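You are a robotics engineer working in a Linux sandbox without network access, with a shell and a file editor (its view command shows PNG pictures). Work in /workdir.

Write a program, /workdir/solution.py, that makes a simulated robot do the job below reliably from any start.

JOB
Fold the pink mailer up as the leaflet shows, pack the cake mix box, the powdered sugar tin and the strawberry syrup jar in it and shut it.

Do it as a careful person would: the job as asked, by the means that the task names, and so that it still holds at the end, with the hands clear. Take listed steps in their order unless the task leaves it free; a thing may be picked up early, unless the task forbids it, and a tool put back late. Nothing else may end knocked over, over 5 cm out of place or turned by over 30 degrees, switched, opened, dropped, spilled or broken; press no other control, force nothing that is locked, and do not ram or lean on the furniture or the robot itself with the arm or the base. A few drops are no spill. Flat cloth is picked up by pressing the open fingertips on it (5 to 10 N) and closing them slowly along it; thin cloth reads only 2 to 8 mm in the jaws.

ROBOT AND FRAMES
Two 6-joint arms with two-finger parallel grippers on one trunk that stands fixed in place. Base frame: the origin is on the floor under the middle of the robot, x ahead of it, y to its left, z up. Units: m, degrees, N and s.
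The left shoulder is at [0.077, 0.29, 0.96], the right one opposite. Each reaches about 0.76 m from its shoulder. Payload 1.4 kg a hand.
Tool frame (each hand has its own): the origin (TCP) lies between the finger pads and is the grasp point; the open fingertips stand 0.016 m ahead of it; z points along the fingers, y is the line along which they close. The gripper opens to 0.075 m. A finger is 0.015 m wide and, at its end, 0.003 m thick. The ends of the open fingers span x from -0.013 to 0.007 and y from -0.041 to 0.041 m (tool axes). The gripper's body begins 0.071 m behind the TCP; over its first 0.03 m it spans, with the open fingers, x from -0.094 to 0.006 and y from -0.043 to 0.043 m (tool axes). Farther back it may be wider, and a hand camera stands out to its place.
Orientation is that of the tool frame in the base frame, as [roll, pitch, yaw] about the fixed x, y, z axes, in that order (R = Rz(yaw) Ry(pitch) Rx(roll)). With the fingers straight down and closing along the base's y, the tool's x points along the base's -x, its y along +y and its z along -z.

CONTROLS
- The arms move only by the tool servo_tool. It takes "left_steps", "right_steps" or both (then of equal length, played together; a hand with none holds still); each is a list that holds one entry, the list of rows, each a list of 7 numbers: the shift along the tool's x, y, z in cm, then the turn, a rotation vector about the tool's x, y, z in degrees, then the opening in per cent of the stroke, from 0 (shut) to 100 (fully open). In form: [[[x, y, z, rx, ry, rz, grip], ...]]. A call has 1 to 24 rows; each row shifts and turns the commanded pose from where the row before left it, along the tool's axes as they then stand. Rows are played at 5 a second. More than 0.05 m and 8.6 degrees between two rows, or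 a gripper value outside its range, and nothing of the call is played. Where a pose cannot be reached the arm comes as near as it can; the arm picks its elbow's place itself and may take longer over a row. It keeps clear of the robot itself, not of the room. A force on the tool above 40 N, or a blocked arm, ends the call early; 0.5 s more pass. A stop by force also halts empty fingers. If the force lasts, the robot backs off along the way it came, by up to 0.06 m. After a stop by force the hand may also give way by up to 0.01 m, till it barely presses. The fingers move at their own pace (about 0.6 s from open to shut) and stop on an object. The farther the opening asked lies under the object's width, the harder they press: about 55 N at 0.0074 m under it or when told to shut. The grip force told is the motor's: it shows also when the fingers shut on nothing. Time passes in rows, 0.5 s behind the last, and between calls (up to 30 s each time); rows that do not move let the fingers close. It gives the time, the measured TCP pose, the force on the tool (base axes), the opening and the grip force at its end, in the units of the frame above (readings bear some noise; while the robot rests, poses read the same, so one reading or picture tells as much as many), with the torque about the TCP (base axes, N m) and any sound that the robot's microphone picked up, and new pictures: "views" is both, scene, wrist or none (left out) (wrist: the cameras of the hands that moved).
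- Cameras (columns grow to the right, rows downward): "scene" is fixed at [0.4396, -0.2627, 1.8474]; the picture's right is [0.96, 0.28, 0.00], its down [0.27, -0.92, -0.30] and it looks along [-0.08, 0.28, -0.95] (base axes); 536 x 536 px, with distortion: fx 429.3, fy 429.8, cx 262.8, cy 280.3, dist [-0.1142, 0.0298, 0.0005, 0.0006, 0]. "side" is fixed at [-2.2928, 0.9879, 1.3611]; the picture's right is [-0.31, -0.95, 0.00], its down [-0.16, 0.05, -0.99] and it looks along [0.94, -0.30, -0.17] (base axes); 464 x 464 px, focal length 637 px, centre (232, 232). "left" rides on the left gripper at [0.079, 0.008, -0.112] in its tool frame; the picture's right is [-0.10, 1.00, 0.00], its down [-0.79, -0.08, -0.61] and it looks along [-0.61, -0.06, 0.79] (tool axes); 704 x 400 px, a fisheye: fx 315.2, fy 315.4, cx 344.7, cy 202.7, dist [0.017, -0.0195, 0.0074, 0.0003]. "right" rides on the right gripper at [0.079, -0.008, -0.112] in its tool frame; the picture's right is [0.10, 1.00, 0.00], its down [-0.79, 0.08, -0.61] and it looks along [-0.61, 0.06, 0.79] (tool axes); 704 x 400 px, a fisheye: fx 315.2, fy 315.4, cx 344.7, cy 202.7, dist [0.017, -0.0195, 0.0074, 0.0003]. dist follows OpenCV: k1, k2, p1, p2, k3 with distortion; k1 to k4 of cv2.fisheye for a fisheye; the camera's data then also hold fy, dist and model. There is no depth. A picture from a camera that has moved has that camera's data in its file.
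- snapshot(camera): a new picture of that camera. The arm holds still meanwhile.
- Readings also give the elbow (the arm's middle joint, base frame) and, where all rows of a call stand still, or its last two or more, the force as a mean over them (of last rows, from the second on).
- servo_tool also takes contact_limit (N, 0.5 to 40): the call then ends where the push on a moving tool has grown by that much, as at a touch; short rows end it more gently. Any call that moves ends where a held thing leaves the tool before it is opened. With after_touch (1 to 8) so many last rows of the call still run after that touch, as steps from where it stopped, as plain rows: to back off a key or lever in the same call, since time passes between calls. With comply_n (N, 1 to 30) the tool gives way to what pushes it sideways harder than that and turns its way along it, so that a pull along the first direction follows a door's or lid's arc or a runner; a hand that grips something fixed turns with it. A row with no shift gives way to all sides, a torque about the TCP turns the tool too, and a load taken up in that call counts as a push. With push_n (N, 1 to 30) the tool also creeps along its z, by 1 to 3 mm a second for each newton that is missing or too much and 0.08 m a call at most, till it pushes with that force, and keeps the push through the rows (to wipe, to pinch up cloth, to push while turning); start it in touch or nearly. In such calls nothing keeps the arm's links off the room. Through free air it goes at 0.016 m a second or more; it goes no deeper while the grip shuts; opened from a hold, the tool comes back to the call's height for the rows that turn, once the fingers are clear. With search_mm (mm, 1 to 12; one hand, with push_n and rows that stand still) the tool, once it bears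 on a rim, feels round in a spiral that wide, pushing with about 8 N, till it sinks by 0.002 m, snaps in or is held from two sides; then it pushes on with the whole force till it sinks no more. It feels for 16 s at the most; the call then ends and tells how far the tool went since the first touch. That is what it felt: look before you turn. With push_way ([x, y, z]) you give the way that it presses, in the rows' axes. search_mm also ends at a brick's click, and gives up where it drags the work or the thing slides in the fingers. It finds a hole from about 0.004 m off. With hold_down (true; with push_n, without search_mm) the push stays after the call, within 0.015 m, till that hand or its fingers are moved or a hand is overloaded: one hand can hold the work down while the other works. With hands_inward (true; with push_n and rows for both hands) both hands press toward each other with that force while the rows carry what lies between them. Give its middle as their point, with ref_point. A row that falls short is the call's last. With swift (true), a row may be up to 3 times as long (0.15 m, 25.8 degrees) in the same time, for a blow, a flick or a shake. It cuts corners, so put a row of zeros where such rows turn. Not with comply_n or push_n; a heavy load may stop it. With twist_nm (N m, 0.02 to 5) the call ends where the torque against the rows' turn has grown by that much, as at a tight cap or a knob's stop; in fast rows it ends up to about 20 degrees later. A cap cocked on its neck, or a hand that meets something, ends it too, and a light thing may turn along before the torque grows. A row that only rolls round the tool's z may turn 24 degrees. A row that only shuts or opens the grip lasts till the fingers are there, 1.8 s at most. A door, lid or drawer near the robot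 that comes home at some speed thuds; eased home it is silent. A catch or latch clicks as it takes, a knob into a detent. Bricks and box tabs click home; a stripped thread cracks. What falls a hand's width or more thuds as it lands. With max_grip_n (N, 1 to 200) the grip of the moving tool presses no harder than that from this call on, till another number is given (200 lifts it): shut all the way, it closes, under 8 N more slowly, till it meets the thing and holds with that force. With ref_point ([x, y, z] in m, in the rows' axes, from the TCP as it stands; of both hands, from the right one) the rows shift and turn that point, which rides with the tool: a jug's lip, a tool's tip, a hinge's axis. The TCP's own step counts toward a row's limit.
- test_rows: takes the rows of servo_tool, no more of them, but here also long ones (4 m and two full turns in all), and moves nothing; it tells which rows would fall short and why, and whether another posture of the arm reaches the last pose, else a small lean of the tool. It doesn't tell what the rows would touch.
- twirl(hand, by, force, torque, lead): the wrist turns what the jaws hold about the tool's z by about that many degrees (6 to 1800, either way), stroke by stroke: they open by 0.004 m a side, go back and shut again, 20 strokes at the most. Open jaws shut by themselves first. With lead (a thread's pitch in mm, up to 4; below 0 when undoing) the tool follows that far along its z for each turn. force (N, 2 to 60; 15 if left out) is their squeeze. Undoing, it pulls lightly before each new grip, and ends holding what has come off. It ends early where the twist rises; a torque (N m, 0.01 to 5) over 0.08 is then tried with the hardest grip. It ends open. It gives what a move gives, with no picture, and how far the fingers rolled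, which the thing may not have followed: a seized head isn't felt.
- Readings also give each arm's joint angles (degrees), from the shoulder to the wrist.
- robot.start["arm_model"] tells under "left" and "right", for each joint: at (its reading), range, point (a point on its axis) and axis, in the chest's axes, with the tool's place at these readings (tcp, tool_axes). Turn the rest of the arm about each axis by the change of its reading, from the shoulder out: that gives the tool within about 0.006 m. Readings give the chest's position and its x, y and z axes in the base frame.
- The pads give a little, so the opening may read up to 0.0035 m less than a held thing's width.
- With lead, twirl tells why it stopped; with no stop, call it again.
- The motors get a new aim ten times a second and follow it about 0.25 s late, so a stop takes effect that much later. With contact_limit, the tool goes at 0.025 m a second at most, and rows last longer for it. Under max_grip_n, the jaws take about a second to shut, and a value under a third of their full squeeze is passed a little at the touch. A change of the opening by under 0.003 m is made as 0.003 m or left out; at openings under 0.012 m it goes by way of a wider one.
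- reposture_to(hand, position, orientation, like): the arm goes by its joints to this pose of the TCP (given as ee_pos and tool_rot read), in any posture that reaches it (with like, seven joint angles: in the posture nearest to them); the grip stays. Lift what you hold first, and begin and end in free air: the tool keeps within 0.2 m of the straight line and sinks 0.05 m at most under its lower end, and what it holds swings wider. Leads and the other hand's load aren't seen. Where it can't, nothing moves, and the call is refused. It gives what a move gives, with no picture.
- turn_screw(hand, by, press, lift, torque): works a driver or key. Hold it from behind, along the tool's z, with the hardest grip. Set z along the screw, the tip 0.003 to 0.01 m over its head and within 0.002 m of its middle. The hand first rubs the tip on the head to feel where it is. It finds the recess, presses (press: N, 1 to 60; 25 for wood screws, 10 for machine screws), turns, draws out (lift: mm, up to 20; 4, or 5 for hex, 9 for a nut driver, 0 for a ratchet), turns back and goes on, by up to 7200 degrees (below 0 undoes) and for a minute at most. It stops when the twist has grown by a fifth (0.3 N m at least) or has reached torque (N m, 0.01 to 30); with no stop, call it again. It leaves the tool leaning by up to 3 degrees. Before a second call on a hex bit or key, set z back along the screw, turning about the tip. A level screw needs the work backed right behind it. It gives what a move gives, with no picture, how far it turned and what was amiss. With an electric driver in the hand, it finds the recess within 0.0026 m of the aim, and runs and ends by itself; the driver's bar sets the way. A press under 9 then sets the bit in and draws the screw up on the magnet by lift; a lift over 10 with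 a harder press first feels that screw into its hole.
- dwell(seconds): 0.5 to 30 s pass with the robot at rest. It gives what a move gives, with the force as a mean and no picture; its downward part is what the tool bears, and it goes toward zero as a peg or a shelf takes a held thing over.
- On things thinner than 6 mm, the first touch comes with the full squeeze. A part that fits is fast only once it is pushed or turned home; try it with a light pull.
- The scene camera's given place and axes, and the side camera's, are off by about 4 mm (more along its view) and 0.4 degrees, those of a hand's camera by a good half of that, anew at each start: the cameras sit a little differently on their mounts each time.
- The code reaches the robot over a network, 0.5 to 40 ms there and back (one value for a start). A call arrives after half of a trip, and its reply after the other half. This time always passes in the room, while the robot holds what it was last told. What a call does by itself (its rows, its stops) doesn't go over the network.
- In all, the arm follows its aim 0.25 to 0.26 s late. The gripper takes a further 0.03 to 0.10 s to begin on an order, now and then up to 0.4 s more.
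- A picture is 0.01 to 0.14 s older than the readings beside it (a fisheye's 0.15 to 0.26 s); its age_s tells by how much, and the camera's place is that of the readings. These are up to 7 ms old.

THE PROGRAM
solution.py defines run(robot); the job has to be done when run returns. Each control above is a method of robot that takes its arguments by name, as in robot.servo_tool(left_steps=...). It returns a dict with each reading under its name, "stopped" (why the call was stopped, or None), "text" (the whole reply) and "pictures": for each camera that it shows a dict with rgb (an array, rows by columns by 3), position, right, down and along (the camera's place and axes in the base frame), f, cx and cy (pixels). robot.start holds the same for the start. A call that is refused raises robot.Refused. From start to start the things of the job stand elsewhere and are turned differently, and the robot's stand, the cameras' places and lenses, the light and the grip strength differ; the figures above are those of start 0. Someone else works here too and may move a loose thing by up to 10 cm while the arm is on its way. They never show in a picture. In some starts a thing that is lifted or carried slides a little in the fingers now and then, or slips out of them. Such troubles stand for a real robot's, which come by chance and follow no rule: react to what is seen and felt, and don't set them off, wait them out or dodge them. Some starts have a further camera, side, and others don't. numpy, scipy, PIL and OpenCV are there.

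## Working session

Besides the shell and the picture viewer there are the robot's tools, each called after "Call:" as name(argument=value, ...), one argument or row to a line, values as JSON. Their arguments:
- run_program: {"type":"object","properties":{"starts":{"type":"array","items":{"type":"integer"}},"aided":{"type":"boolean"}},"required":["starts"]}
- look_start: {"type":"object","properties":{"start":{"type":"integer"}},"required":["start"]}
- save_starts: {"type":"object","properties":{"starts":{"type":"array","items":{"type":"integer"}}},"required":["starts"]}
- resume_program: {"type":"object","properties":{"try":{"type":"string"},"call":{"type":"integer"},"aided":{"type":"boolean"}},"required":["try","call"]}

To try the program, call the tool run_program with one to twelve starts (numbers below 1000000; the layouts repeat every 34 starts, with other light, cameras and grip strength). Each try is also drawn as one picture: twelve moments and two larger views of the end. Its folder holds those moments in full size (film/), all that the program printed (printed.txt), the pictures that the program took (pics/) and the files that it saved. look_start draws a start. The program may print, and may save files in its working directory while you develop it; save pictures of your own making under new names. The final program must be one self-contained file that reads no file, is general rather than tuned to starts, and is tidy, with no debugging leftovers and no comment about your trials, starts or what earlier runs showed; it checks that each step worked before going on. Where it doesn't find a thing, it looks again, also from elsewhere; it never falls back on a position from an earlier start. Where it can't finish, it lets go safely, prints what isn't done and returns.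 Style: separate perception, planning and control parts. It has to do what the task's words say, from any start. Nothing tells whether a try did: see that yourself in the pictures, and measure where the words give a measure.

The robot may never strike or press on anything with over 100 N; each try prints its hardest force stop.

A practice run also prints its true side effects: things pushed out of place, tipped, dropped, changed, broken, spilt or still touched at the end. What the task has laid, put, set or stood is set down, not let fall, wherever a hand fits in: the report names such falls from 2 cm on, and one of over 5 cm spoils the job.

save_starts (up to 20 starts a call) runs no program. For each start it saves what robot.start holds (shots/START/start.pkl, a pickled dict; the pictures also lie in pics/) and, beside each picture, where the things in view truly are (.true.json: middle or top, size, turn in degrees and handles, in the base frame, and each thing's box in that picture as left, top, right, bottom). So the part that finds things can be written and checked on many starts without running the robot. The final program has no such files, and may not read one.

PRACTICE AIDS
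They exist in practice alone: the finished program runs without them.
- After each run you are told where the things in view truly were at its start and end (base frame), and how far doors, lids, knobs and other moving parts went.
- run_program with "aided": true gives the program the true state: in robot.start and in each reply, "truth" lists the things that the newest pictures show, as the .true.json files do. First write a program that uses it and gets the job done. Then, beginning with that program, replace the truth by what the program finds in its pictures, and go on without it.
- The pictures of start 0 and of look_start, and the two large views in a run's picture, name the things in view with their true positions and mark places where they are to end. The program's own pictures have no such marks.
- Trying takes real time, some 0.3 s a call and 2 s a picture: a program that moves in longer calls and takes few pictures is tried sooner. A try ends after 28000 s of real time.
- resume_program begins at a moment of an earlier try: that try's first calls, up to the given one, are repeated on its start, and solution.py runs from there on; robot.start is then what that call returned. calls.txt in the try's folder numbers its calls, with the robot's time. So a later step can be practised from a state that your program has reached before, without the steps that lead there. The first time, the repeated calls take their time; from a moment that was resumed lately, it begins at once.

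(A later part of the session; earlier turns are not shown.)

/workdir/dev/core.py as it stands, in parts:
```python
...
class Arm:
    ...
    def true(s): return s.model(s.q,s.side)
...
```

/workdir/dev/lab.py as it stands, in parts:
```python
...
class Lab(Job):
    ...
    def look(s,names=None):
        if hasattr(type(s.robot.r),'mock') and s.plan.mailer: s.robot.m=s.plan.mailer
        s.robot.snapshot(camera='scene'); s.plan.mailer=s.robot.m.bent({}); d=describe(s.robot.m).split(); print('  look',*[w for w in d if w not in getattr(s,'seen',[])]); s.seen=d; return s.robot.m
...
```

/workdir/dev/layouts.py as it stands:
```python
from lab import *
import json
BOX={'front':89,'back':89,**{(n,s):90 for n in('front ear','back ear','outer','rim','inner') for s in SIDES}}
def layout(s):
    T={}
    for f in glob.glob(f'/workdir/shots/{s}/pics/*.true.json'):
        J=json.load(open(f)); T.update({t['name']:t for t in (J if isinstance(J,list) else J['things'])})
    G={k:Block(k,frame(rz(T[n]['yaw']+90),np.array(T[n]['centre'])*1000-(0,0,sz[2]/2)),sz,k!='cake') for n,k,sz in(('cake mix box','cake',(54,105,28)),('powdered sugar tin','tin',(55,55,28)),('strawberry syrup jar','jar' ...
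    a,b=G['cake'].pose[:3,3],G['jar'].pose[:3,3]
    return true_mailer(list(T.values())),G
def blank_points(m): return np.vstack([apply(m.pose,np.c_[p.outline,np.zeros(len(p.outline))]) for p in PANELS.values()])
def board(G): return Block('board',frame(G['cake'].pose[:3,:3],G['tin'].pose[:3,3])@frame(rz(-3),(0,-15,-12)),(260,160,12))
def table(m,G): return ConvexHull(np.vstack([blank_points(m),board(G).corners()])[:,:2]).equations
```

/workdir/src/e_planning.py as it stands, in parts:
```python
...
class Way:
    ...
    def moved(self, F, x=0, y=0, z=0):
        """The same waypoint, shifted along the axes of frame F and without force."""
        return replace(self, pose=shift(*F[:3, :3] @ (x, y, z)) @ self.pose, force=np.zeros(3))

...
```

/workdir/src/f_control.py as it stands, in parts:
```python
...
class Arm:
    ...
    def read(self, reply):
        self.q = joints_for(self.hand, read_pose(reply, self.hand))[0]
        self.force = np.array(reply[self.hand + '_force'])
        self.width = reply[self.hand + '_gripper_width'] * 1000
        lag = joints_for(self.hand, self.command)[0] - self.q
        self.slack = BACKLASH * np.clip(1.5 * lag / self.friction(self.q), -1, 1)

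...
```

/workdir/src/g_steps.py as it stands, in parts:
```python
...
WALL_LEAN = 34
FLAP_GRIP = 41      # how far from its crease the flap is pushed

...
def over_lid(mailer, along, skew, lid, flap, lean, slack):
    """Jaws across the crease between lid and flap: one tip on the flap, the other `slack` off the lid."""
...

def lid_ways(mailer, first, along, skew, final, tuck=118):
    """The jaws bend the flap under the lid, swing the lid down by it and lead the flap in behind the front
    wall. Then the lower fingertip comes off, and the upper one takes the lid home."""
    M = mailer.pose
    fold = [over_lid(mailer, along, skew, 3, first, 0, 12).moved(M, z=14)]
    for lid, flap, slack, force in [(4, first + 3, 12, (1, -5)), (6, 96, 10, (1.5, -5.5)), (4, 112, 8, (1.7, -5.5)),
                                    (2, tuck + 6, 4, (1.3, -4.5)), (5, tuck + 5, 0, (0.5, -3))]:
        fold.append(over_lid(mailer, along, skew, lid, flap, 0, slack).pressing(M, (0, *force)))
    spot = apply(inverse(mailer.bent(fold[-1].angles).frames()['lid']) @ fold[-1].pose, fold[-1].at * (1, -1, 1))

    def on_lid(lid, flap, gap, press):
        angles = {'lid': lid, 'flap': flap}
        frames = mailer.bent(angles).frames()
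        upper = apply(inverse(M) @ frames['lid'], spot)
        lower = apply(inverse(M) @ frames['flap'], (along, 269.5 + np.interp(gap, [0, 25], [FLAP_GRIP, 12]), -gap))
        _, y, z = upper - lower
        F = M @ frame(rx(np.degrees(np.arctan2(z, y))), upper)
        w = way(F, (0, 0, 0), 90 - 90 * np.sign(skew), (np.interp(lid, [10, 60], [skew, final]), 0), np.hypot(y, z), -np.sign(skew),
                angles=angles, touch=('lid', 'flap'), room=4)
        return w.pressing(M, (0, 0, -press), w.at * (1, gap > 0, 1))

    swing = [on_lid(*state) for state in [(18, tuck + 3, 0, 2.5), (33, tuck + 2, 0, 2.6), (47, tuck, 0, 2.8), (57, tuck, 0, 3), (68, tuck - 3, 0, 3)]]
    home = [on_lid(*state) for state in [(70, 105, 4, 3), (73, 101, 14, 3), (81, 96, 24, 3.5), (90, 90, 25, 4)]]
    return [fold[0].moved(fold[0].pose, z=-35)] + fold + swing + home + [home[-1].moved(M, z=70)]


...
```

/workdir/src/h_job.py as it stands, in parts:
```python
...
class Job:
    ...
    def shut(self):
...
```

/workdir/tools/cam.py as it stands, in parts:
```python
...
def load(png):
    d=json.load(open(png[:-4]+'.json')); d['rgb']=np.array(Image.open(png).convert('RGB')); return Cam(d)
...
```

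View /workdir/v/a.png

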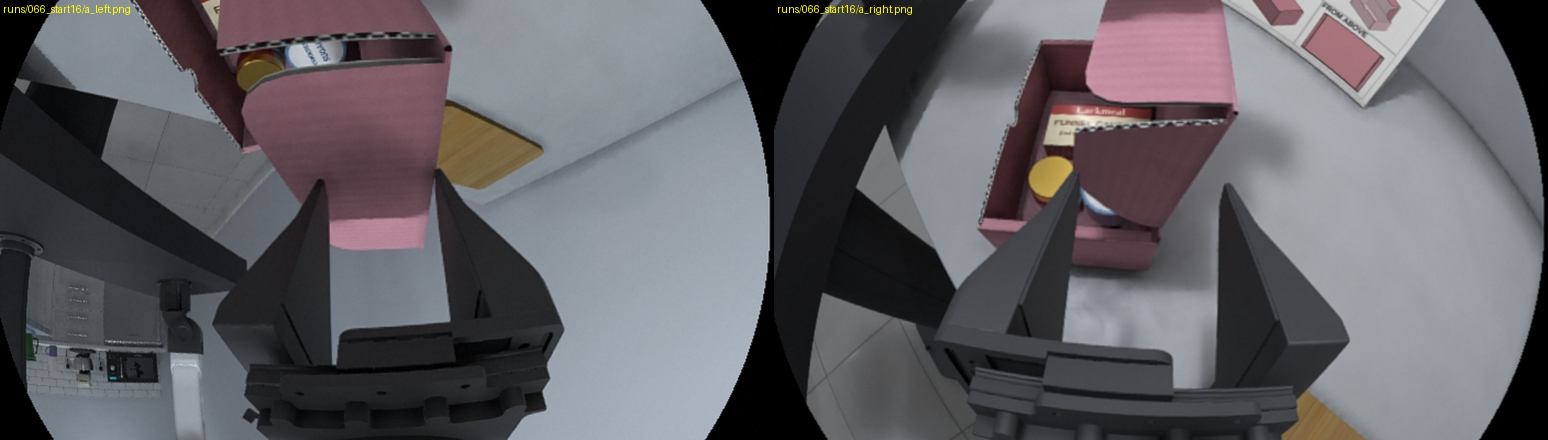

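```bash
cd /workdir; python3 - <<'E'
s=open('/workdir/src/g_steps.py').read()
i=s.index('    fold = [over_lid(mailer, along, skew, 3'); k=s.index('        fold.append(over_lid')
s=s[:i]+'''    fold = [over_lid(mailer, along, skew, 3, first, 0, 27).moved(M, z=14)]
    for lid, flap, slack, force in [(5, first + 3, 27, (0.3, -5)), (8, 96, 26, (0.7, -5.5)), (7, 114, 26, (1, -5.5)),
                                    (5, tuck + 4, 22, (1, -4.5)), (6, tuck + 3, 0, (0.5, -3))]:
'''+s[k:]
s=s.replace("final, tuck=118)","final, tuck=128)").replace("FLAP_GRIP = 41","FLAP_GRIP = 43")
s=s.replace("[(18, tuck + 3, 0, 2.5), (33, tuck + 2, 0, 2.6), (47, tuck, 0, 2.8), (57, tuck, 0, 3), (68, tuck - 3, 0, 3)]","[(18, tuck + 2, 0, 2.2), (33, tuck + 1, 0, 2.4), (47, tuck, 0, 2.6), (59, tuck - 3, 0, 3), (68, 115, 0, 3)]")
open('/workdir/src/g_steps.py','w').write(s)
E
cat > solution.py <<'E'
import sys; sys.path.insert(0,'/workdir/dev')
from layouts import *
@guarded
def run(robot):
    j=Lab(robot,'056'); j.planner.blocks=[]
    j.shut(); j.look()
E
python3 tools/dry.py 622.2 | tail -4
```

```text
  look M(403,105,-88.2) fr=90 l.ou=90 l.frea=90 ba=89 r.frea=90 r.ou=90 l.ri=89 l.baea=90 r.ri=90 r.baea=90 l.in=91 r.in=89 l.wi=91 r.wi=89
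shut 0.81 [ 35  75 249] cam-3 lean[50  2] || [-15  20 226] cam180 lean[-33   0] || [-15 -38  98] cam174 lean[ -9 -49] || [-15 -32  77] cam178 lean[ -8 -12]
  look li=3 fl=80
t 674.0000000000001
```

Call:
resume_program(
  try="065_start16",
  call=389,
  aided=true,
)

```text
start 16: the program ran to its end; ended at 685 s after 32 calls; force stops 0; side effects: none; picture: runs/067_start16/film.png
truly, at the start (base frame, m): pink mailer middle [0.349, 0.125, 0.741], turned -63.0 degrees; cake mix box middle [0.541, -0.138, 0.766], turned 56.0 degrees; pink mailer inside top [0.353, 0.127, 0.743], turned -63.0 degrees; powdered sugar tin middle [0.604, -0.204, 0.766], turned 41.0 degrees; strawberry syrup jar middle [0.688, -0.231, 0.773], turned 53.0 degrees; pink mailer front wall middle [0.258, 0.078, 0.741], turned to 0.0 degrees (shut 90.0, open 0.0); pink mailer left outer wall middle [0.283, 0.254, 0.741], turned to 0.0 degrees (shut 90.0, open 0.0); pink mailer left front ear middle [0.197, 0.199, 0.741], turned to -0.0 degrees (shut 90.0, open 0.0); pink mailer back wall middle [0.441, 0.172, 0.741], turned to -0.0 degrees (shut 90.0, open 0.0); pink mailer right front ear middle [0.321, -0.042, 0.741], turned to -0.0 degrees (shut 90.0, open 0.0); pink mailer right outer wall middle [0.416, -0.004, 0.741], turned to 0.0 degrees (shut 90.0, open 0.0); pink mailer left wall top middle [0.265, 0.289, 0.741], turned to 0.0 degrees (shut 90.0, open 0.0); pink mailer left back ear middle [0.378, 0.292, 0.741], turned to 0.0 degrees (shut 90.0, open 0.0); pink mailer right wall top middle [0.434, -0.039, 0.741], turned to 0.0 degrees (shut 90.0, open 0.0); pink mailer right back ear middle [0.502, 0.052, 0.741], turned to 0.0 degrees (shut 90.0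, open 0.0); pink mailer left inner wall middle [0.247, 0.324, 0.741], turned to 0.0 degrees (shut 90.0, open 0.0)
truly, at the end (base frame, m): pink mailer middle [0.393, 0.108, 0.741], turned -87.0 degrees; cake mix box middle [0.398, 0.135, 0.757], turned 4.0 degrees; pink mailer inside top [0.397, 0.108, 0.743], turned -87.0 degrees; powdered sugar tin middle [0.422, 0.066, 0.757], turned 102.0 degrees; strawberry syrup jar middle [0.371, 0.062, 0.764], turned 86.0 degrees; pink mailer lid middle [0.393, 0.108, 0.812], turned to 91.0 degrees (shut 90.0, open 0.0); pink mailer front wall middle [0.326, 0.104, 0.778], turned to 89.3 degrees (shut 90.0, open 0.0); pink mailer tuck flap middle [0.329, 0.104, 0.777], turned to 88.7 degrees (shut 90.0, open 0.0); pink mailer left wall top middle [0.386, 0.213, 0.815], turned to 88.7 degrees (shut 90.0, open 0.0); pink mailer left lid wing middle [0.388, 0.204, 0.785], turned to 90.9 degrees (shut 90.0, open 0.0); pink mailer left front ear middle [0.35, 0.211, 0.777], turned to 89.6 degrees (shut 90.0, open 0.0); pink mailer left outer wall middle [0.386, 0.216, 0.778], turned to 89.6 degrees (shut 90.0, open 0.0); pink mailer right wall top middle [0.399, 0.003, 0.815], turned to 90.1 degrees (shut 90.0, open 0.0); pink mailer back wall middle [0.458, 0.112, 0.778], turned to 91.0 degrees (shut 90.0, open 0.0); pink mailer right lid wing middle [0.399, 0.011, 0.785], turned to 89.2 degrees (shut 90.0, open 0.0); pink mailer right front ear middle [0.362, 0.001, 0.777], turned to 89.6 degrees (shut 90.0, open 0.0)
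truly, parts that move: pink mailer front wall turns from 90 (shut) to 0 (open) degrees: 0 at the start, 0 to 89.7 on the way, 89.3 at the end; pink mailer left outer wall turns from 90 (shut) to 0 (open) degrees: 0 at the start, 0 to 89.6 on the way, 89.6 at the end; pink mailer left front ear turns from 90 (shut) to 0 (open) degrees: -0 at the start, -0 to 89.6 on the way, 89.6 at the end; pink mailer back wall turns from 90 (shut) to 0 (open) degrees: -0 at the start, -0 to 91.1 on the way, 91 at the end; pink mailer right front ear turns from 90 (shut) to 0 (open) degrees: -0 at the start, -0 to 89.6 on the way, 89.6 at the end; pink mailer right outer wall turns from 90 (shut) to 0 (open) degrees: 0 at the start, 0 to 89.6 on the way, 89.6 at the end; pink mailer left wall top turns from 90 (shut) to 0 (open) degrees: 0 at the start, 0 to 88.8 on the way, 88.7 at the end; pink mailer left back ear turns from 90 (shut) to 0 (open) degrees: 0 at the start, 0 to 0 on the way, 0 at the end
```

```bash
/workdir/tools/log
```

```text
resume 622.3 /st_622.2.pkl
  look M(403,105,-88.2) fr=90 l.ou=90 l.frea=90 ba=89 r.frea=90 r.ou=90 l.ri=89 l.baea=90 r.ri=90 r.baea=90 l.in=91 r.in=89 l.wi=91 r.wi=89
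shut 0.81 [ 35  75 249] cam-3 lean[50  2] || [-15  20 226] cam180 lean[-33   0] || [-15 -38  98] cam174 lean[ -9 -49] || [-15 -32  77] cam178 lean[ -8 -12]
641.7 twist  R(36,20,210) e(1,1,0) F(0,-1,5) w2.0 | M(402,105,-88.1) fl=82
651.8 over  L(-16,16,216) e(-1,1,9) F(-2,2,8) w70.4 R(37,21,211) e(2,2,0) F(2,-1,0) w2.0 | M(402,105,-87.9)
653.8 alone  L(-16,12,213) e(-1,-3,5) F(-1,0,4) w70.4 R(77,-20,210) e(0,1,-2) F(-1,1,-1) w30.0 | li=2 fl=85
662.8 tuck  L(-16,12,180) e(-1,-4,-3) F(0,-1,4) w67.6 | M(402,105,-88.1) li=5 fl=117
664.3 tuck  L(-16,29,169) e(-1,4,-5) F(0,3,0) w35.2 | ba=90 li=3 fl=139
667.5 tuck  L(-18,3,155) e(-3,3,3) F(0,2,3) w35.2 | M(393,107,-86.6) ba=91 li=23
669.6 tuck  L(-17,-17,139) e(-2,1,6) F(0,2,2) w35.2 | li=38 fl=138
671.4 tuck  L(-17,-31,115) e(-2,-2,1) F(0,0,2) w37.2 | li=54 fl=136
673.3 tuck  L(-17,-40,98) e(-2,-2,0) F(0,0,4) w42.4 | M(394,107,-86.5) li=64 fl=127
675.8 tuck  L(-16,-26,111) e(-1,-1,0) F(0,1,1) w46.4 | M(394,107,-87.0) li=66 fl=116
678.1 tuck  L(-15,-25,109) e(0,2,2) F(-1,0,3) w49.2 | li=67 fl=104
679.9 tuck  L(-16,-29,93) e(-1,2,0) F(0,-1,1) w55.6 | li=77 fl=100
681.2 tuck  L(-16,-30,80) e(-1,2,2) F(0,1,2) w58.4 | fr=89 li=86 fl=93
682.8 tuck  L(-20,-39,72) e(-5,-7,-6) F(0,3,6) w58.8 | M(393,108,-86.5) li=91 fl=89
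685.3 off  L(-15,-29,149) e(0,3,1) F(0,0,0) w58.4 | 
  look
```

```bash
cd /workdir
cat tools/topall.py; cat tools/cam.py; cat dev/flat.py; python3 - <<'E'
import json,glob
J=json.load(open(glob.glob('/workdir/shots/3/pics/*scene.true.json')[0])); J=J if isinstance(J,list) else J['things']
print([t['name'] for t in J]); print(J[0]); print([t for t in J if 'lid' in t['name']][0])
E
```

```text
import sys; sys.path[:0]=['tools','dev']
from cam import *
from flat import *
ims=[]
P=[float(v) for v in sys.argv[1].split(',')]; M=T_(rz(np.radians(P[2])),[P[0],P[1],0])
S=[int(a) for a in sys.argv[2:]] or range(34)
K=220
for s in S:
    c=load(glob.glob(f'shots/{s}/pics/*scene.png')[0])
    X,Y=np.meshgrid(np.linspace(1.0,0,K),np.linspace(.7,-.5,int(K*1.2)),indexing='ij')
    u=c.proj(np.stack([X,Y,X*0+.74],-1)).astype(np.float32)
    im=cv2.remap(c.rgb,u[...,0],u[...,1],cv2.INTER_LINEAR)
    im=np.clip(im*(170/np.percentile(im[im.sum(2)>0],70)),0,255).astype(np.uint8)
    px=lambda x,y:(int((.7-y)*K),int((1.0-x)*K))
    cv2.polylines(im,[np.array([px(*p[:2]) for p in ap(M,np.c_[OUT,OUT[:,0]*0])])],True,(0,0,255),1)
    cv2.putText(im,str(s),(3,14),0,.5,(255,255,0),1); ims.append(im)
while len(ims)%6: ims.append(ims[0]*0)
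Image.fromarray(np.vstack([np.hstack(ims[i:i+6]) for i in range(0,len(ims),6)])).save('v/m.png')
import numpy as np, json, cv2, pickle, glob
from PIL import Image
class Cam:
    def __init__(s,d):
        s.p=np.array(d['position'],float); R=np.array([d['right'],d['down'],d['along']],float).T
        u,_,vt=np.linalg.svd(R); s.R=u@vt
        s.fx=d['f']; s.fy=d.get('fy',d['f']); s.cx=d['cx']; s.cy=d['cy']; s.dist=np.array(d.get('dist',[0]*5),float); s.fish=d.get('model')=='fisheye'
        s.rgb=d.get('rgb')
    def proj(s,P):
        Q=(np.asarray(P,float)-s.p)@s.R
        if s.fish:
            r=np.hypot(Q[...,0],Q[...,1])+1e-12; t=np.arctan2(r,Q[...,2]); k=s.dist; t2=t*t
            d=t*(1+t2*(k[0]+t2*(k[1]+t2*(k[2]+t2*k[3]))))/r
            x=Q[...,0]*d; y=Q[...,1]*d
        else:
            z=np.maximum(Q[...,2],1e-3);a=Q[...,0]/z; b=Q[...,1]/z; r2=a*a+b*b; k=s.dist
            d=1+r2*(k[0]+r2*(k[1]+r2*k[4]))
            x=a*d+2*k[2]*a*b+k[3]*(r2+2*a*a); y=b*d+k[2]*(r2+2*b*b)+2*k[3]*a*b
        return np.stack([s.fx*x+s.cx,s.fy*y+s.cy],-1)
def load(png):
    d=json.load(open(png[:-4]+'.json')); d['rgb']=np.array(Image.open(png).convert('RGB')); return Cam(d)
def truth(s):
    T={}
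    for f in glob.glob(f'/workdir/shots/{s}/pics/*.true.json'):
        for t in json.load(open(f))['things']: T[t['name']]=t
    return T
def mailer_pose(T):
    L={'front wall':(0,-66.5),'back wall':(0,66.5),'right outer wall':(108.2,0),'left outer wall':(-108.2,0),'right inner wall':(188,0),'left inner wall':(-188,0),'right wall top':(181.3,0),'left wall top':(-181.3,0),'lid':(0,139.4),'right front ear':(105,-103.8),'left front ear':(-105,-103.8),'right back ear':(105,103.7),'left back ear':(-105,103.7)}
    A=[];B=[]
    for n,v in L.items():
        if 'pink mailer '+n in T: A.append(np.array(v)/1000);B.append(T['pink mailer '+n]['pivot'][:2])
    A=np.array(A);B=np.array(B);a=A-A.mean(0);b=B-B.mean(0)
    th=np.arctan2((a[:,0]*b[:,1]-a[:,1]*b[:,0]).sum(),(a*b).sum()); R=np.array([[np.cos(th),-np.sin(th)],[np.sin(th),np.cos(th)]])
    return B.mean(0)-R@A.mean(0),th
import sys; sys.path[:0]=['/workdir/dev','/workdir/tools']
from kin import *
from cam import Cam,load,truth,mailer_pose
import cv2
from scipy.optimize import least_squares
HALF=[(0,-128.5),(7,-131),(11,-139.2),(105,-139.2),(105,-137.5),(141,-135.5),(167,-121),(167,-74),(164,-70),(168,-66.8),(181,-66.8),(188,-63),(259,-60),(259,-46),(262,-44),(262,-24),(259,-22),(259,22),(262,24),(262,44),(259,46),(259,60),(188,63),(181,66.8),(168,66.8),(164,70),(167,74),(167,121),(141,135.5),(105,137.5),(100,141),(117,149),(133,159.5),(146,174),(161,197),(161,240),(98,262),(97,269.5),(92,270),(92,320),(88,330),(78,336),(0,336)]
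OUT=np.array(HALF+[(-x,y) for x,y in HALF[::-1][1:-1]])/1000
def samples(step=.005):
    P=[];D=[]
    for a,b in zip(OUT,np.roll(OUT,-1,0)):
        L=np.linalg.norm(b-a)
        if L<.008: continue
        n=max(1,int(L/step))
        for t in (np.arange(n)+.5)/n: P.append(a+(b-a)*t); D.append((b-a)/L)
    return np.array(P),np.array(D)
SP,SD=samples()
def pinkness(rgb):
    f=cv2.GaussianBlur(rgb.astype(np.float32),(0,0),.7)+6
    return np.log(f[...,0]/f[...,1]),f.max(2)
def camT(c): return T_(c.R,c.p)
def setT(c,T): c.R=T[:3,:3]; c.p=T[:3,3]
def fit_cam(c,M,verbose=False):
    pk,val=pinkness(c.rgb); T0=camT(c)
    lo=np.median(pk[(val>90)&(pk<.1)]); hi=np.median(pk[(val>90)&(pk>lo+.14)&(pk<lo+.45)])
    s=np.clip((pk-lo)/(hi-lo),0,1).astype(np.float32); ok=cv2.erode((val>62).astype(np.uint8),np.ones((5,5))).astype(np.float32)
    P=ap(M,np.c_[SP,np.full(len(SP),.0015)]); P2=ap(M,np.c_[SP+1e-3*SD[:,::-1]*[1,-1],np.full(len(SP),.0015)]); P3=ap(M,np.c_[SP+1e-3*SD,np.full(len(SP),.0015)])
    x=np.zeros(6)
    def at(x): setT(c,T0@T_(rv(x[3:]),x[:3])); return c.proj(P)
    for it,W in enumerate([45,45,35,25,18,12,8,5,4,4]):
        u=at(x); t=c.proj(P3)-u; n=t[:,::-1]*[1,-1]; n/=np.linalg.norm(n,axis=1,keepdims=True); n*=np.sign(((c.proj(P2)-u)*n).sum(1))[:,None]
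        o=np.arange(-W-3,W+3.1,.5); G=(u[:,None]+n[:,None]*o[None,:,None]).astype(np.float32)
        S=cv2.remap(s,G[...,0],G[...,1],cv2.INTER_LINEAR); K=cv2.remap(ok,G[...,0],G[...,1],cv2.INTER_LINEAR)
        g=sum(S[:,6-k:S.shape[1]-6-k]-S[:,6+k:S.shape[1]-6+k] for k in (1,2,3,4,6))/5*(np.minimum(K[:,:-12],K[:,12:])>.9); oo=o[6:-6]
        b=(g*(1-.3*np.abs(oo)/W)).argmax(1); good=g[np.arange(len(g)),b]>.4
        tgt=u+n*oo[b][:,None]
        f=lambda x: np.r_[((at(x)-tgt)*n).sum(1)[good]/max(W/6,.7),x[:3]/.01,x[3:]/.06]
        x=least_squares(f,x,loss='cauchy',x_scale=[.001]*3+[.005]*3,max_nfev=8).x
    res=((at(x)-tgt)*n).sum(1)
    return camT(c),good&(np.abs(res)<2.5),res,tgt
def draw(c,M,im=None):
    im=c.rgb.copy() if im is None else im
    for p in c.proj(ap(M,np.c_[SP,np.full(len(SP),.0015)])): cv2.circle(im,(int(p[0]*8),int(p[1]*8)),6,(0,255,0),-1,cv2.LINE_AA,3)
    return im
['pink mailer', 'cake mix box', 'pink mailer inside', 'powdered sugar tin', 'strawberry syrup jar', 'pink mailer left outer wall', 'pink mailer left front ear', 'pink mailer left wall top', 'pink mailer front wall', 'pink mailer left back ear', 'pink mailer left inner wall', 'pink mailer right front ear', 'pink mailer back wall', 'pink mailer right outer wall', 'pink mailer right wall top', 'pink mailer left lid wing']
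{'name': 'pink mailer', 'centre': [0.352, 0.011, 0.741], 'size': [0.216, 0.133, 0.003], 'yaw': -45.0, 'tilt': 0, 'foot_top_z': [0.74, 0.743], 'box': [284, 294, 353, 364]}
{'name': 'pink mailer left lid wing', 'centre': [0.408, 0.244, 0.741], 'handles': [[0.397, 0.274, 0.741]], 'moves': 'turns', 'axis': [0.7, 0.71, 0.0], 'pivot': [0.426, 0.223, 0.741], 'now': 0.0, 'shut_open': [90.0, 0.0], 'box': [205, 361, 259, 388]}
```

```bash
cd /workdir; python3 tools/topall.py .405,.1,-88
```

```text
(no output)
```

View /workdir/v/m.png

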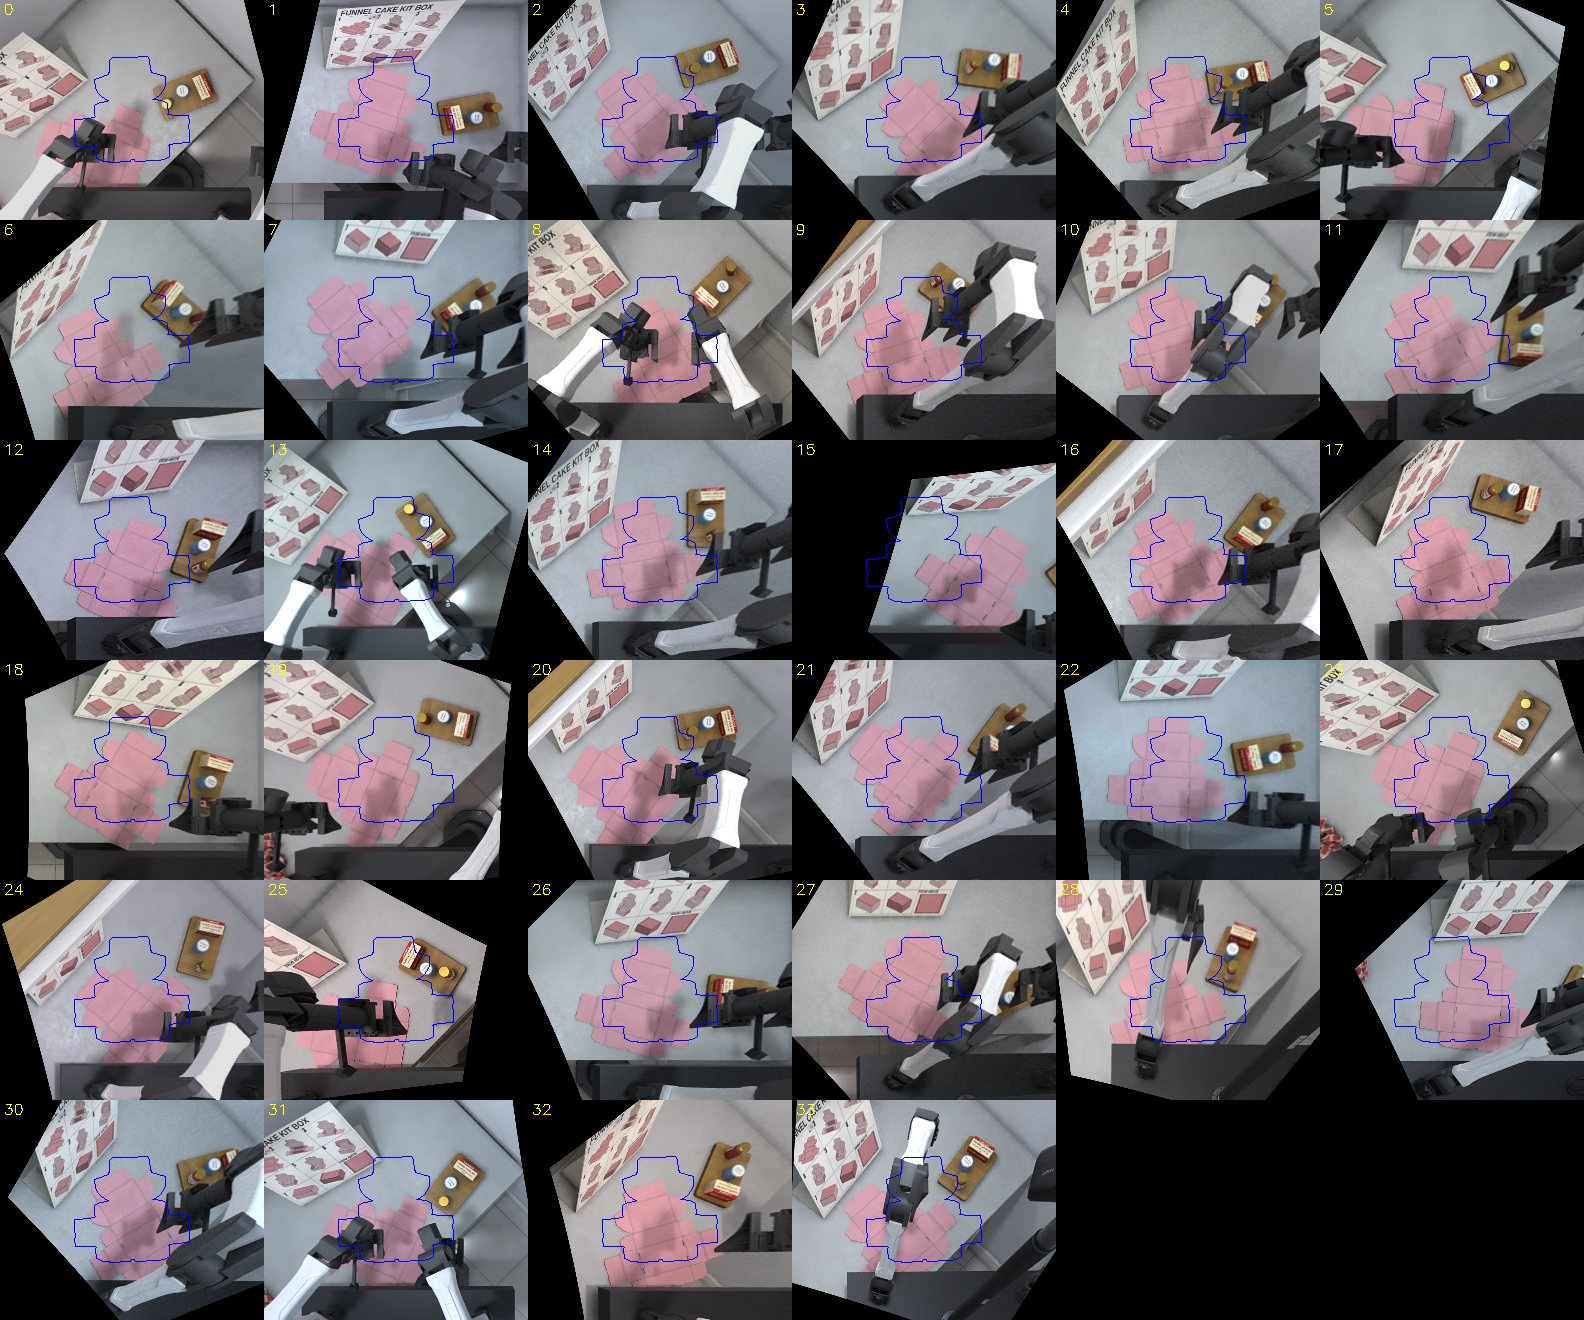

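```bash
cd /workdir; cat runs/035*/solution.py; cat runs/035*/log.txt | cut -c1-220; cat runs/036*/solution.py;  cat runs/036*/log.txt | cut -c1-220 | head -12; cat runs/027*/solution.py; cat runs/027*/log.txt | cut -c1-200 | head -50
```

```text
import sys; sys.path.insert(0,'/workdir/dev')
from lab import *
@guarded
def run(robot):
    j=Lab(robot,'034'); name='front'; E=j.mailer.crease(name); R=j.arms['right']
    def at(a,along,cam,lean,r=67): return way(E,(along,-r*cos(a)-1.5*sin(a),1.5+r*sin(a)-1.5*cos(a)),cam,(lean,0),angles={name:a},touch=(name,))
    opts=[(0.004*abs(l),'left',[at(138,x,c,l).moved(E,z=40),at(138,x,c,l),at(160,x,c,l).pressing(E,(0,0,-30))],(x,c,l)) for x in(-40,-60) for c in(0,180,-90,90,-135) for l in(0,-15,-25)]
    o,v=j.planner.best(opts,[Stance(R,R.goal)]); print(v,o[3])
    j.go({'left':o[2][0]}); j.move({'left':[o[2][1].moved(E,z=8)]}); j.rig.settle(['left'])
    for a,f,g in((140,10,13),(145,20,13),(150,30,13),(155,30,22),(160,30,30)):
        w=scoop_ways(j.mailer,name,60,0,30,a)[-1]
        j.move({'left':[at(a,*o[3]).pressing(E,(0,0,-f))],'right':[w.pressing(E,(0,0,-g))]},step=8,hold=2,views='scene'); j.note('crush %d'%f,E,'left','right')
    j.move({'left':[at(140,*o[3]),o[2][0]],'right':[scoop_ways(j.mailer,name,60,0,30,137)[-1]]}); j.go({'left':PARKED['left']})
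    ways=scoop_ways(j.mailer.bent({name:75}),name,60,0,30,137)
    back=[replace(w.moved(E),width=45) for w in ways[:1:-1]]
    j.move({'right':back+[back[-1].moved(E,y=-8,z=50)]},step=20); j.look()
resume 212.2 /st_212.2.pkl
  look M(404,119,-76.9) fr=138 l.frea=-5 r.frea=-5 l.baea=86 r.baea=90 l.in=20
1.0 (-60, -90, 0)
219.7 c105 crush 10  L[-61.4  53.5  45.2] e[-1.4  3.1 -0.5] F[ 0.7  0.4 11.6] w0.0 R[64.8 34.9 28.8] e[  4.8  -8.6 -11.2] F[-1.2  3.1 10.2] w25.2 | M(404,119,-76.9) fr=142 l.frea=-10 r.frea=-10 l.baea=86 r.baea=90 l.in=2
221.9 c106 crush 20  L[-61.8  57.1  40.1] e[-1.8  3.  -1. ] F[-1.2 -0.7 17.2] w0.0 R[64.8 36.  25.1] e[  4.8 -10.6 -10.9] F[-1.1  1.7  8.4] w26.0 | M(404,119,-76.9) fr=146 l.frea=-20 r.frea=-20 l.baea=86 r.baea=90 l.in=2
223.7 c107 crush 30  L[-62.4  60.   34.7] e[-2.4  2.7 -1.6] F[ 1.4 -1.6 27.2] w0.0 R[65.2 38.8 22.3] e[  5.2 -10.7  -9.5] F[-0.8  1.5  8.7] w26.8 | M(404,119,-76.9) fr=150 l.frea=-29 r.frea=-29 l.baea=86 r.baea=90 l.in=2
225.2 c108 crush 30  L[-62.5  62.7  29.8] e[-2.5  2.6 -1.4] F[ 0.6 -1.8 28.6] w0.0 R[65.2 38.6 17.3] e[  5.2 -13.3 -10.1] F[-1.4  2.6 18. ] w27.6 | M(404,119,-76.9) fr=154 l.frea=-44 r.frea=-44 l.baea=86 r.baea=90 l.in=2
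226.8 c109 crush 30  L[-62.2  66.8  19.9] e[-2.2  4.3 -5.9] F[-0.2 -1.1 25.3] w0.0 R[66.4 38.2  7.9] e[  6.4 -15.7 -14.8] F[-1.7  4.3 26.6] w28.8 | M(404,119,-76.9) fr=163 l.frea=-75 r.frea=-75 l.baea=86 r.baea=90 l.in=2
!! 229.4 stopped in row 10 (right hand): the held thing left the tool; the commanded pose is now the measured one []
mailer,name,60,0,30,137)[-1]]}); j.go({'left':PARKED['left']})
    ~~~~~~^^^^^^^^^^^^^^^^^^^^^^^^^^^^^^^^^^^^^^^^^^^^^^^^^^^^^^^^^^^^^^^^^^^^^^^^^^^^^^^^^^^^^^
  File "/workdir/src/f_control.py", line 128, in move
    self._take(self.robot.servo_tool(**rows, **options), paths)
    ~~~~~~~~~~^^^^^^^^^^^^^^^^^^^^^^^^^^^^^^^^^^^^^^^^^^^^^^^^^
  File "/workdir/dev/lab.py", line 40, in _take
    try: Rig._take(s,reply,hands)
         ~~~~~~~~~^^^^^^^^^^^^^^^
  File "/workdir/src/f_control.py", line 149, in _take
    raise Stopped(reply['stopped'] or 'a pose could not be reached')
lab.Stopped: stopped in row 10 (right hand): the held thing left the tool; the commanded pose is now the measured one

import sys; sys.path.insert(0,'/workdir/dev')
from lab import *
@guarded
def run(robot):
    j=Lab(robot,'035'); name='front'; E=j.mailer.crease(name); L=j.arms['left'].goal
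    j.move({'left':[L.moved(E,y=-6,z=12),L.moved(E,y=-6,z=60)],'right':[scoop_ways(j.mailer,name,60,0,30,137)[-1]]}); j.go({'left':PARKED['left']})
    ways=scoop_ways(j.mailer.bent({name:75}),name,60,0,30,137)
    back=[replace(w.moved(E),width=45) for w in ways[:1:-1]]
    j.move({'right':back+[back[-1].moved(E,y=-8,z=50)]},step=20); j.look()
    j.plan.mailer=j.mailer.bent({'front':84})
    j.pinch_lift(('inner',1),(-30,),tops=(44,38,32)); j.look()
    for s in SIDES: j.plan.mailer=j.mailer.bent({'front':84}); j.front_ear(s); j.look()
resume 225.2 /st_225.2.pkl
  look M(404,119,-76.9) fr=154 l.frea=-45 r.frea=-45 l.baea=86 r.baea=90 l.in=20
!! 228.1 stopped in row 11 (right hand): the held thing left the tool; the commanded pose is now the measured one []
   forces at stop {'left': array([-0.2, -0.1,  0.1]), 'right': array([ 2.2,  0.8, -0.3])} t: 228.1
left_ee_pos: [0.3744, 0.1768, 0.8019]
left_tool_rot: [179.7, 0.8, -166.8]
left_force: [-0.2, -0.1, 0.1]
left_ft_torque: [-0.02, -0.04, -0.01]
left_gripper_width: 0.0
left_grip_force: 43.6
left_joint angles: [17.9, 32.6, 0.0, 104.7, 42.1, 90.7, 31.1]
left_elbow: [0.2141, 0.2499, 1.1819]
import sys; sys.path.insert(0,'/workdir/dev')
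from lab import *
@guarded
def run(robot):
    j=Lab(robot,'024'); j.drag(frame(rz(-76),(385,110,740))); j.look()
    for s in SIDES:
        print(j.pinch_lift(('inner',s),(0,20,-20))); j.look()
    print(j.pinch_lift('front',(30,-30,60,-60))); j.look()
    j.scoop('front',(30,-30,60,-60),150,[(0,22),(35,22),(-35,22),(65,22),(-65,22)],22); j.look()
    for s in SIDES:
        print(j.pinch_lift(('back ear',s),(0,),press=15,squeeze=10)); j.look()
        j.scoop(('back ear',s),(0,),162,[(-30*s,80),(0,40),(-60*s,40),(60*s,0),(0,0)],12); j.look()
    j.shot('a')
    for s in SIDES: j.front_ear(s); j.look()
    j.shot('b')
    h=j.crank(-1); j.look(); j.roll(1,h); j.shot('c')
resume 17.2 6/st_17.2.pkl
  look M(349,125,-62.7) 
drag 0.91 [70  0  3] cam-62 lean[0 0] || [-70   0   4] cam-54 lean[-19 -11]
  look M(372,115,-65.7) 
pinch ('inner', 1) 0.94 top 50 [191   0   5] cam-90 lean[  2 -15]
30.8 c14 above  R[-4.6 -2.4 10.3] e[-4.6  0.6 -3.2] F[-0.3 -0.1  0.2] w74.4 | M(372,115,-65.7) 
32.9 c15 down  R[ -7.5 -14.3  -3.3] e[-7.6  1.2 -7.4] F[ 1.2  3.  18.9] w74.4 | M(372,115,-65.7) 
38.5 c16 shut [ -7.1 -15.9  -3.3]  R[ -7.1 -17.7  -3.3] e[-7.2 -2.2 -7.5] F[ 1.5 -0.3 18.3] w53.6 | M(371,110,-64.8) 
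42.3 c17 top  R[ -9.1   7.2 -24.4] e[ -9.1  15.5 -20.5] F[-1.   1.3  7.2] w0.0 | M(371,110,-64.9) 
False
  look M(368,108,-64.2) 
pinch ('inner', -1) 0.96 top 50 [-191   20    3] cam-90 lean[-2  0]
52.0 c25 above  L[-18.5  -3.4  11.6] e[ 1.5 -0.4 -0.4] F[ 1.5 -1.4  0.3] w74.8 | M(368,108,-64.3) 
54.2 c26 down  L[-14.4 -17.3   0.2] e[ 5.6 -1.8 -2.3] F[-1.8 -0.1 19.2] w74.8 | M(368,108,-64.3) 
59.7 c27 shut [-14.6  -8.9   0.5]  L[-14.6 -15.9   0.3] e[ 5.4 -0.4 -2.3] F[-0.4 -2.2 20.8] w64.0 | M(366,111,-64.4) 
63.1 c28 top  L[-14.8  -1.   -0.6] e[5.2 2.4 2.8] F[ 1.9 -0.2 14.9] w63.6 | M(364,111,-64.9) l.in=49
True
  look M(370,108,-64.4) l.in=20
pinch front 1.00 top 50 [ 30 -72   3] cam180 lean[ 0 -2]
73.2 c34 above  L[30.4 -5.8 11. ] e[ 0.4 -0.8 -1. ] F[-1.5  0.4  1.5] w75.2 | M(370,108,-64.4) l.in=20
75.3 c35 down  L[ 30.1 -18.1   0.1] e[ 0.1 -0.6 -2.5] F[ 1.9  2.8 21.1] w74.4 | M(370,108,-64.4) l.in=20
80.8 c36 shut [30.2 -9.5  0.3]  L[ 30.1 -17.8   0. ] e[ 0.1 -0.4 -2.5] F[ 1.   1.5 19. ] w66.8 | M(367,107,-64.6) l.in=20
84.2 c37 top  L[30.5 -1.2 -2.4] e[0.5 2.8 0.9] F[-3.2 -1.9 14.1] w66.8 | M(368,107,-64.6) fr=49 l.in=20
True
  look M(372,110,-64.6) fr=17 l.in=20
scoop front 0.72 [  30 -136   13] cam-178 lean[ 15 -15] || [ 0 22  6] cam-96 lean[-40   1]
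97.2 c44 above  R[ 30.5 -83.   20.8] e[ 0.5 -0.3 -0.7] F[-1.   1.5 -2.1] w44.0 L[-1.5 86.7 13.6] e[-1.5 -1.8 -1. ] F[-0.8 -1.2  2. ] w0.0 | M(372,110,-64.6) fr=17 l.in=20
100.8 c46 touch  R[ 32.2 -65.6  14.2] e[2.2 4.1 0.8] F[-0.  -4.3  0.9] w44.4 L[-7.2 81.2 -1.2] e[-7.2 -7.3 -6.8] F[ 1.6  0.6 21.1] w0.0 | M(372,110,-64.5) fr=20 l.in=20
102.3 c47 fold  R[ 30.3 -18.6  54.9] e[ 0.3  9.  -2. ] F[-0.2 -4.  -1.2] w32.8 L[-8.3 81.4 -1.5] e[-8.3 -7.1 -7.1] F[ 1.1  1.6 20.1] w0.0 | M(372,110,-64.6) fr=72 l.in=20
105.3 c48 fold  R[31.3 46.8 34.5] e[ 1.3 -2.6  2.7] F[-0.2 -6.2  8.3] w23.6 L[-8.  80.2 -1.7] e[-8.  -8.3 -7.3] F[ 1.1  1.6 20.7] w0.0 | M(372,110,-64.6) fr=142 l.frea=-14 r.frea=-14 l.in=20
  look M(372,110,-64.6) fr=76 l.in=20
pinch ('back ear', 1) 0.88 top 50 [101 100   6] cam-91 lean[  2 -30]
115.7 c53 above  L[-0.2  2.6 15. ] e[-0.2 -1.4 -0. ] F[-0.2  3.1  0.1] w72.8 | M(372,110,-64.7) fr=76 l.in=20
117.6 c54 down  L[-2.4 -9.6  3.8] e[-2.5 -1.4 -1.8] F[ 1.  -0.2 17.4] w72.8 | M(372,110,-64.7) fr=76 l.in=20
123.2 c55 shut [-2.7  0.5  4.1]  L[-2.6 -8.7  3.7] e[-2.7 -0.6 -1.9] F[ 0.4 -1.3 19.6] w67.2 | M(372,109,-64.9) fr=76 l.in=20
127.7 c56 top  L[-11.5  24.9 -21.6] e[-11.4  16.4 -20. ] F[1.3 0.2 6.7] w4.8 | M(371,110,-65.4) fr=76 r.baea=4 l.in=20
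False
  look M(391,112,-74.1) fr=76 r.baea=4 l.in=20
scoop ('back ear', 1) 0.79 [166 100   0] cam-94 lean[ 15 -30] || [-30  80   4] cam-41 lean[-16 -15]
139.5 c64 above  R[  2.6 -72.7   8.2] e[2.6 1.3 0.3] F[ 2.5 -0.8 -1.4] w44.8 L[-22.6 135.2  14.5] e[-2.6  0.2  1. ] F[-0.3  0.3  1.5] w0.0 | M(391,112,-74.2) fr=76 r.baea=4 l.in=20
142.2 c66 touch  R[  2.2 -58.7   1.6] e[2.2 2.3 1.7] F[-2.8 -2.7  1.5] w45.2 L[-27.1 137.5   0.8] e[-7.1  2.5 -3.7] F[ 0.  -0.2 14.5] w0.0 | M(391,112,-74.2) fr=76 r.baea=3 l.in=20
143.8 c67 fold  R[  3.6 -23.4  48. ] e[3.6 3.  2.3] F[ 0.6 -0.9 -1.9] w33.6 L[-26.4 138.    1. ] e[-6.4  3.  -3.5] F[-1.3  0.9 13.5] w0.0 | M(391,112,-74.2) fr=76 r.baea=65 l.in=20
146.6 c68 fold  R[-2.1 48.2 13.2] e[-2.1  3.9 -4. ] F[-2.8 -1.8  1.6] w25.2 L[-26.5 138.1   1. ] e[-6.5  3.1 -3.5] F[-0.4  0.7 12.5] w0.0 | M(391,112,-74.2) fr=76 r.baea=169 l.in=20
  look M(391,112,-74.2) fr=76 r.baea=90 l.in=20
pinch ('back ear', -1) 0.94 top 50 [-101  100    5] cam-90 lean[ -2 -15]
157.1 c75 above  L[ 0.1  4.9 15.8] e[0.1 0.9 2.2] F[-1.6  0.  -0.7] w72.8 | M(391,112,-74.4) fr=76 r.baea=90 l.in=20
159.0 c76 down  L[ 7.5 -9.9  1.6] e[ 7.6 -1.7 -2.5] F[-1.4  1.8 15.1] w72.4 | M(391,112,-74.4) fr=76 r.baea=90 l.in=20
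164.6 c77 shut [ 7.8 -3.6  1.7]  L[  7.7 -10.1   1.4] e[ 7.8 -1.9 -2.7] F[-0.6  0.6 16.8] w61.6 | M(390,116,-74.4) fr=76 r.baea=90 l.in=20
167.9 c78 top  L[ 7.9  4.  -2.3] e[7.8 0.  1.3] F[ 2.7 -1.1 11.7] w56.0 | M(387,117,-76.2) fr=76 l.baea=50 r.baea=90 l.in=20
True
```

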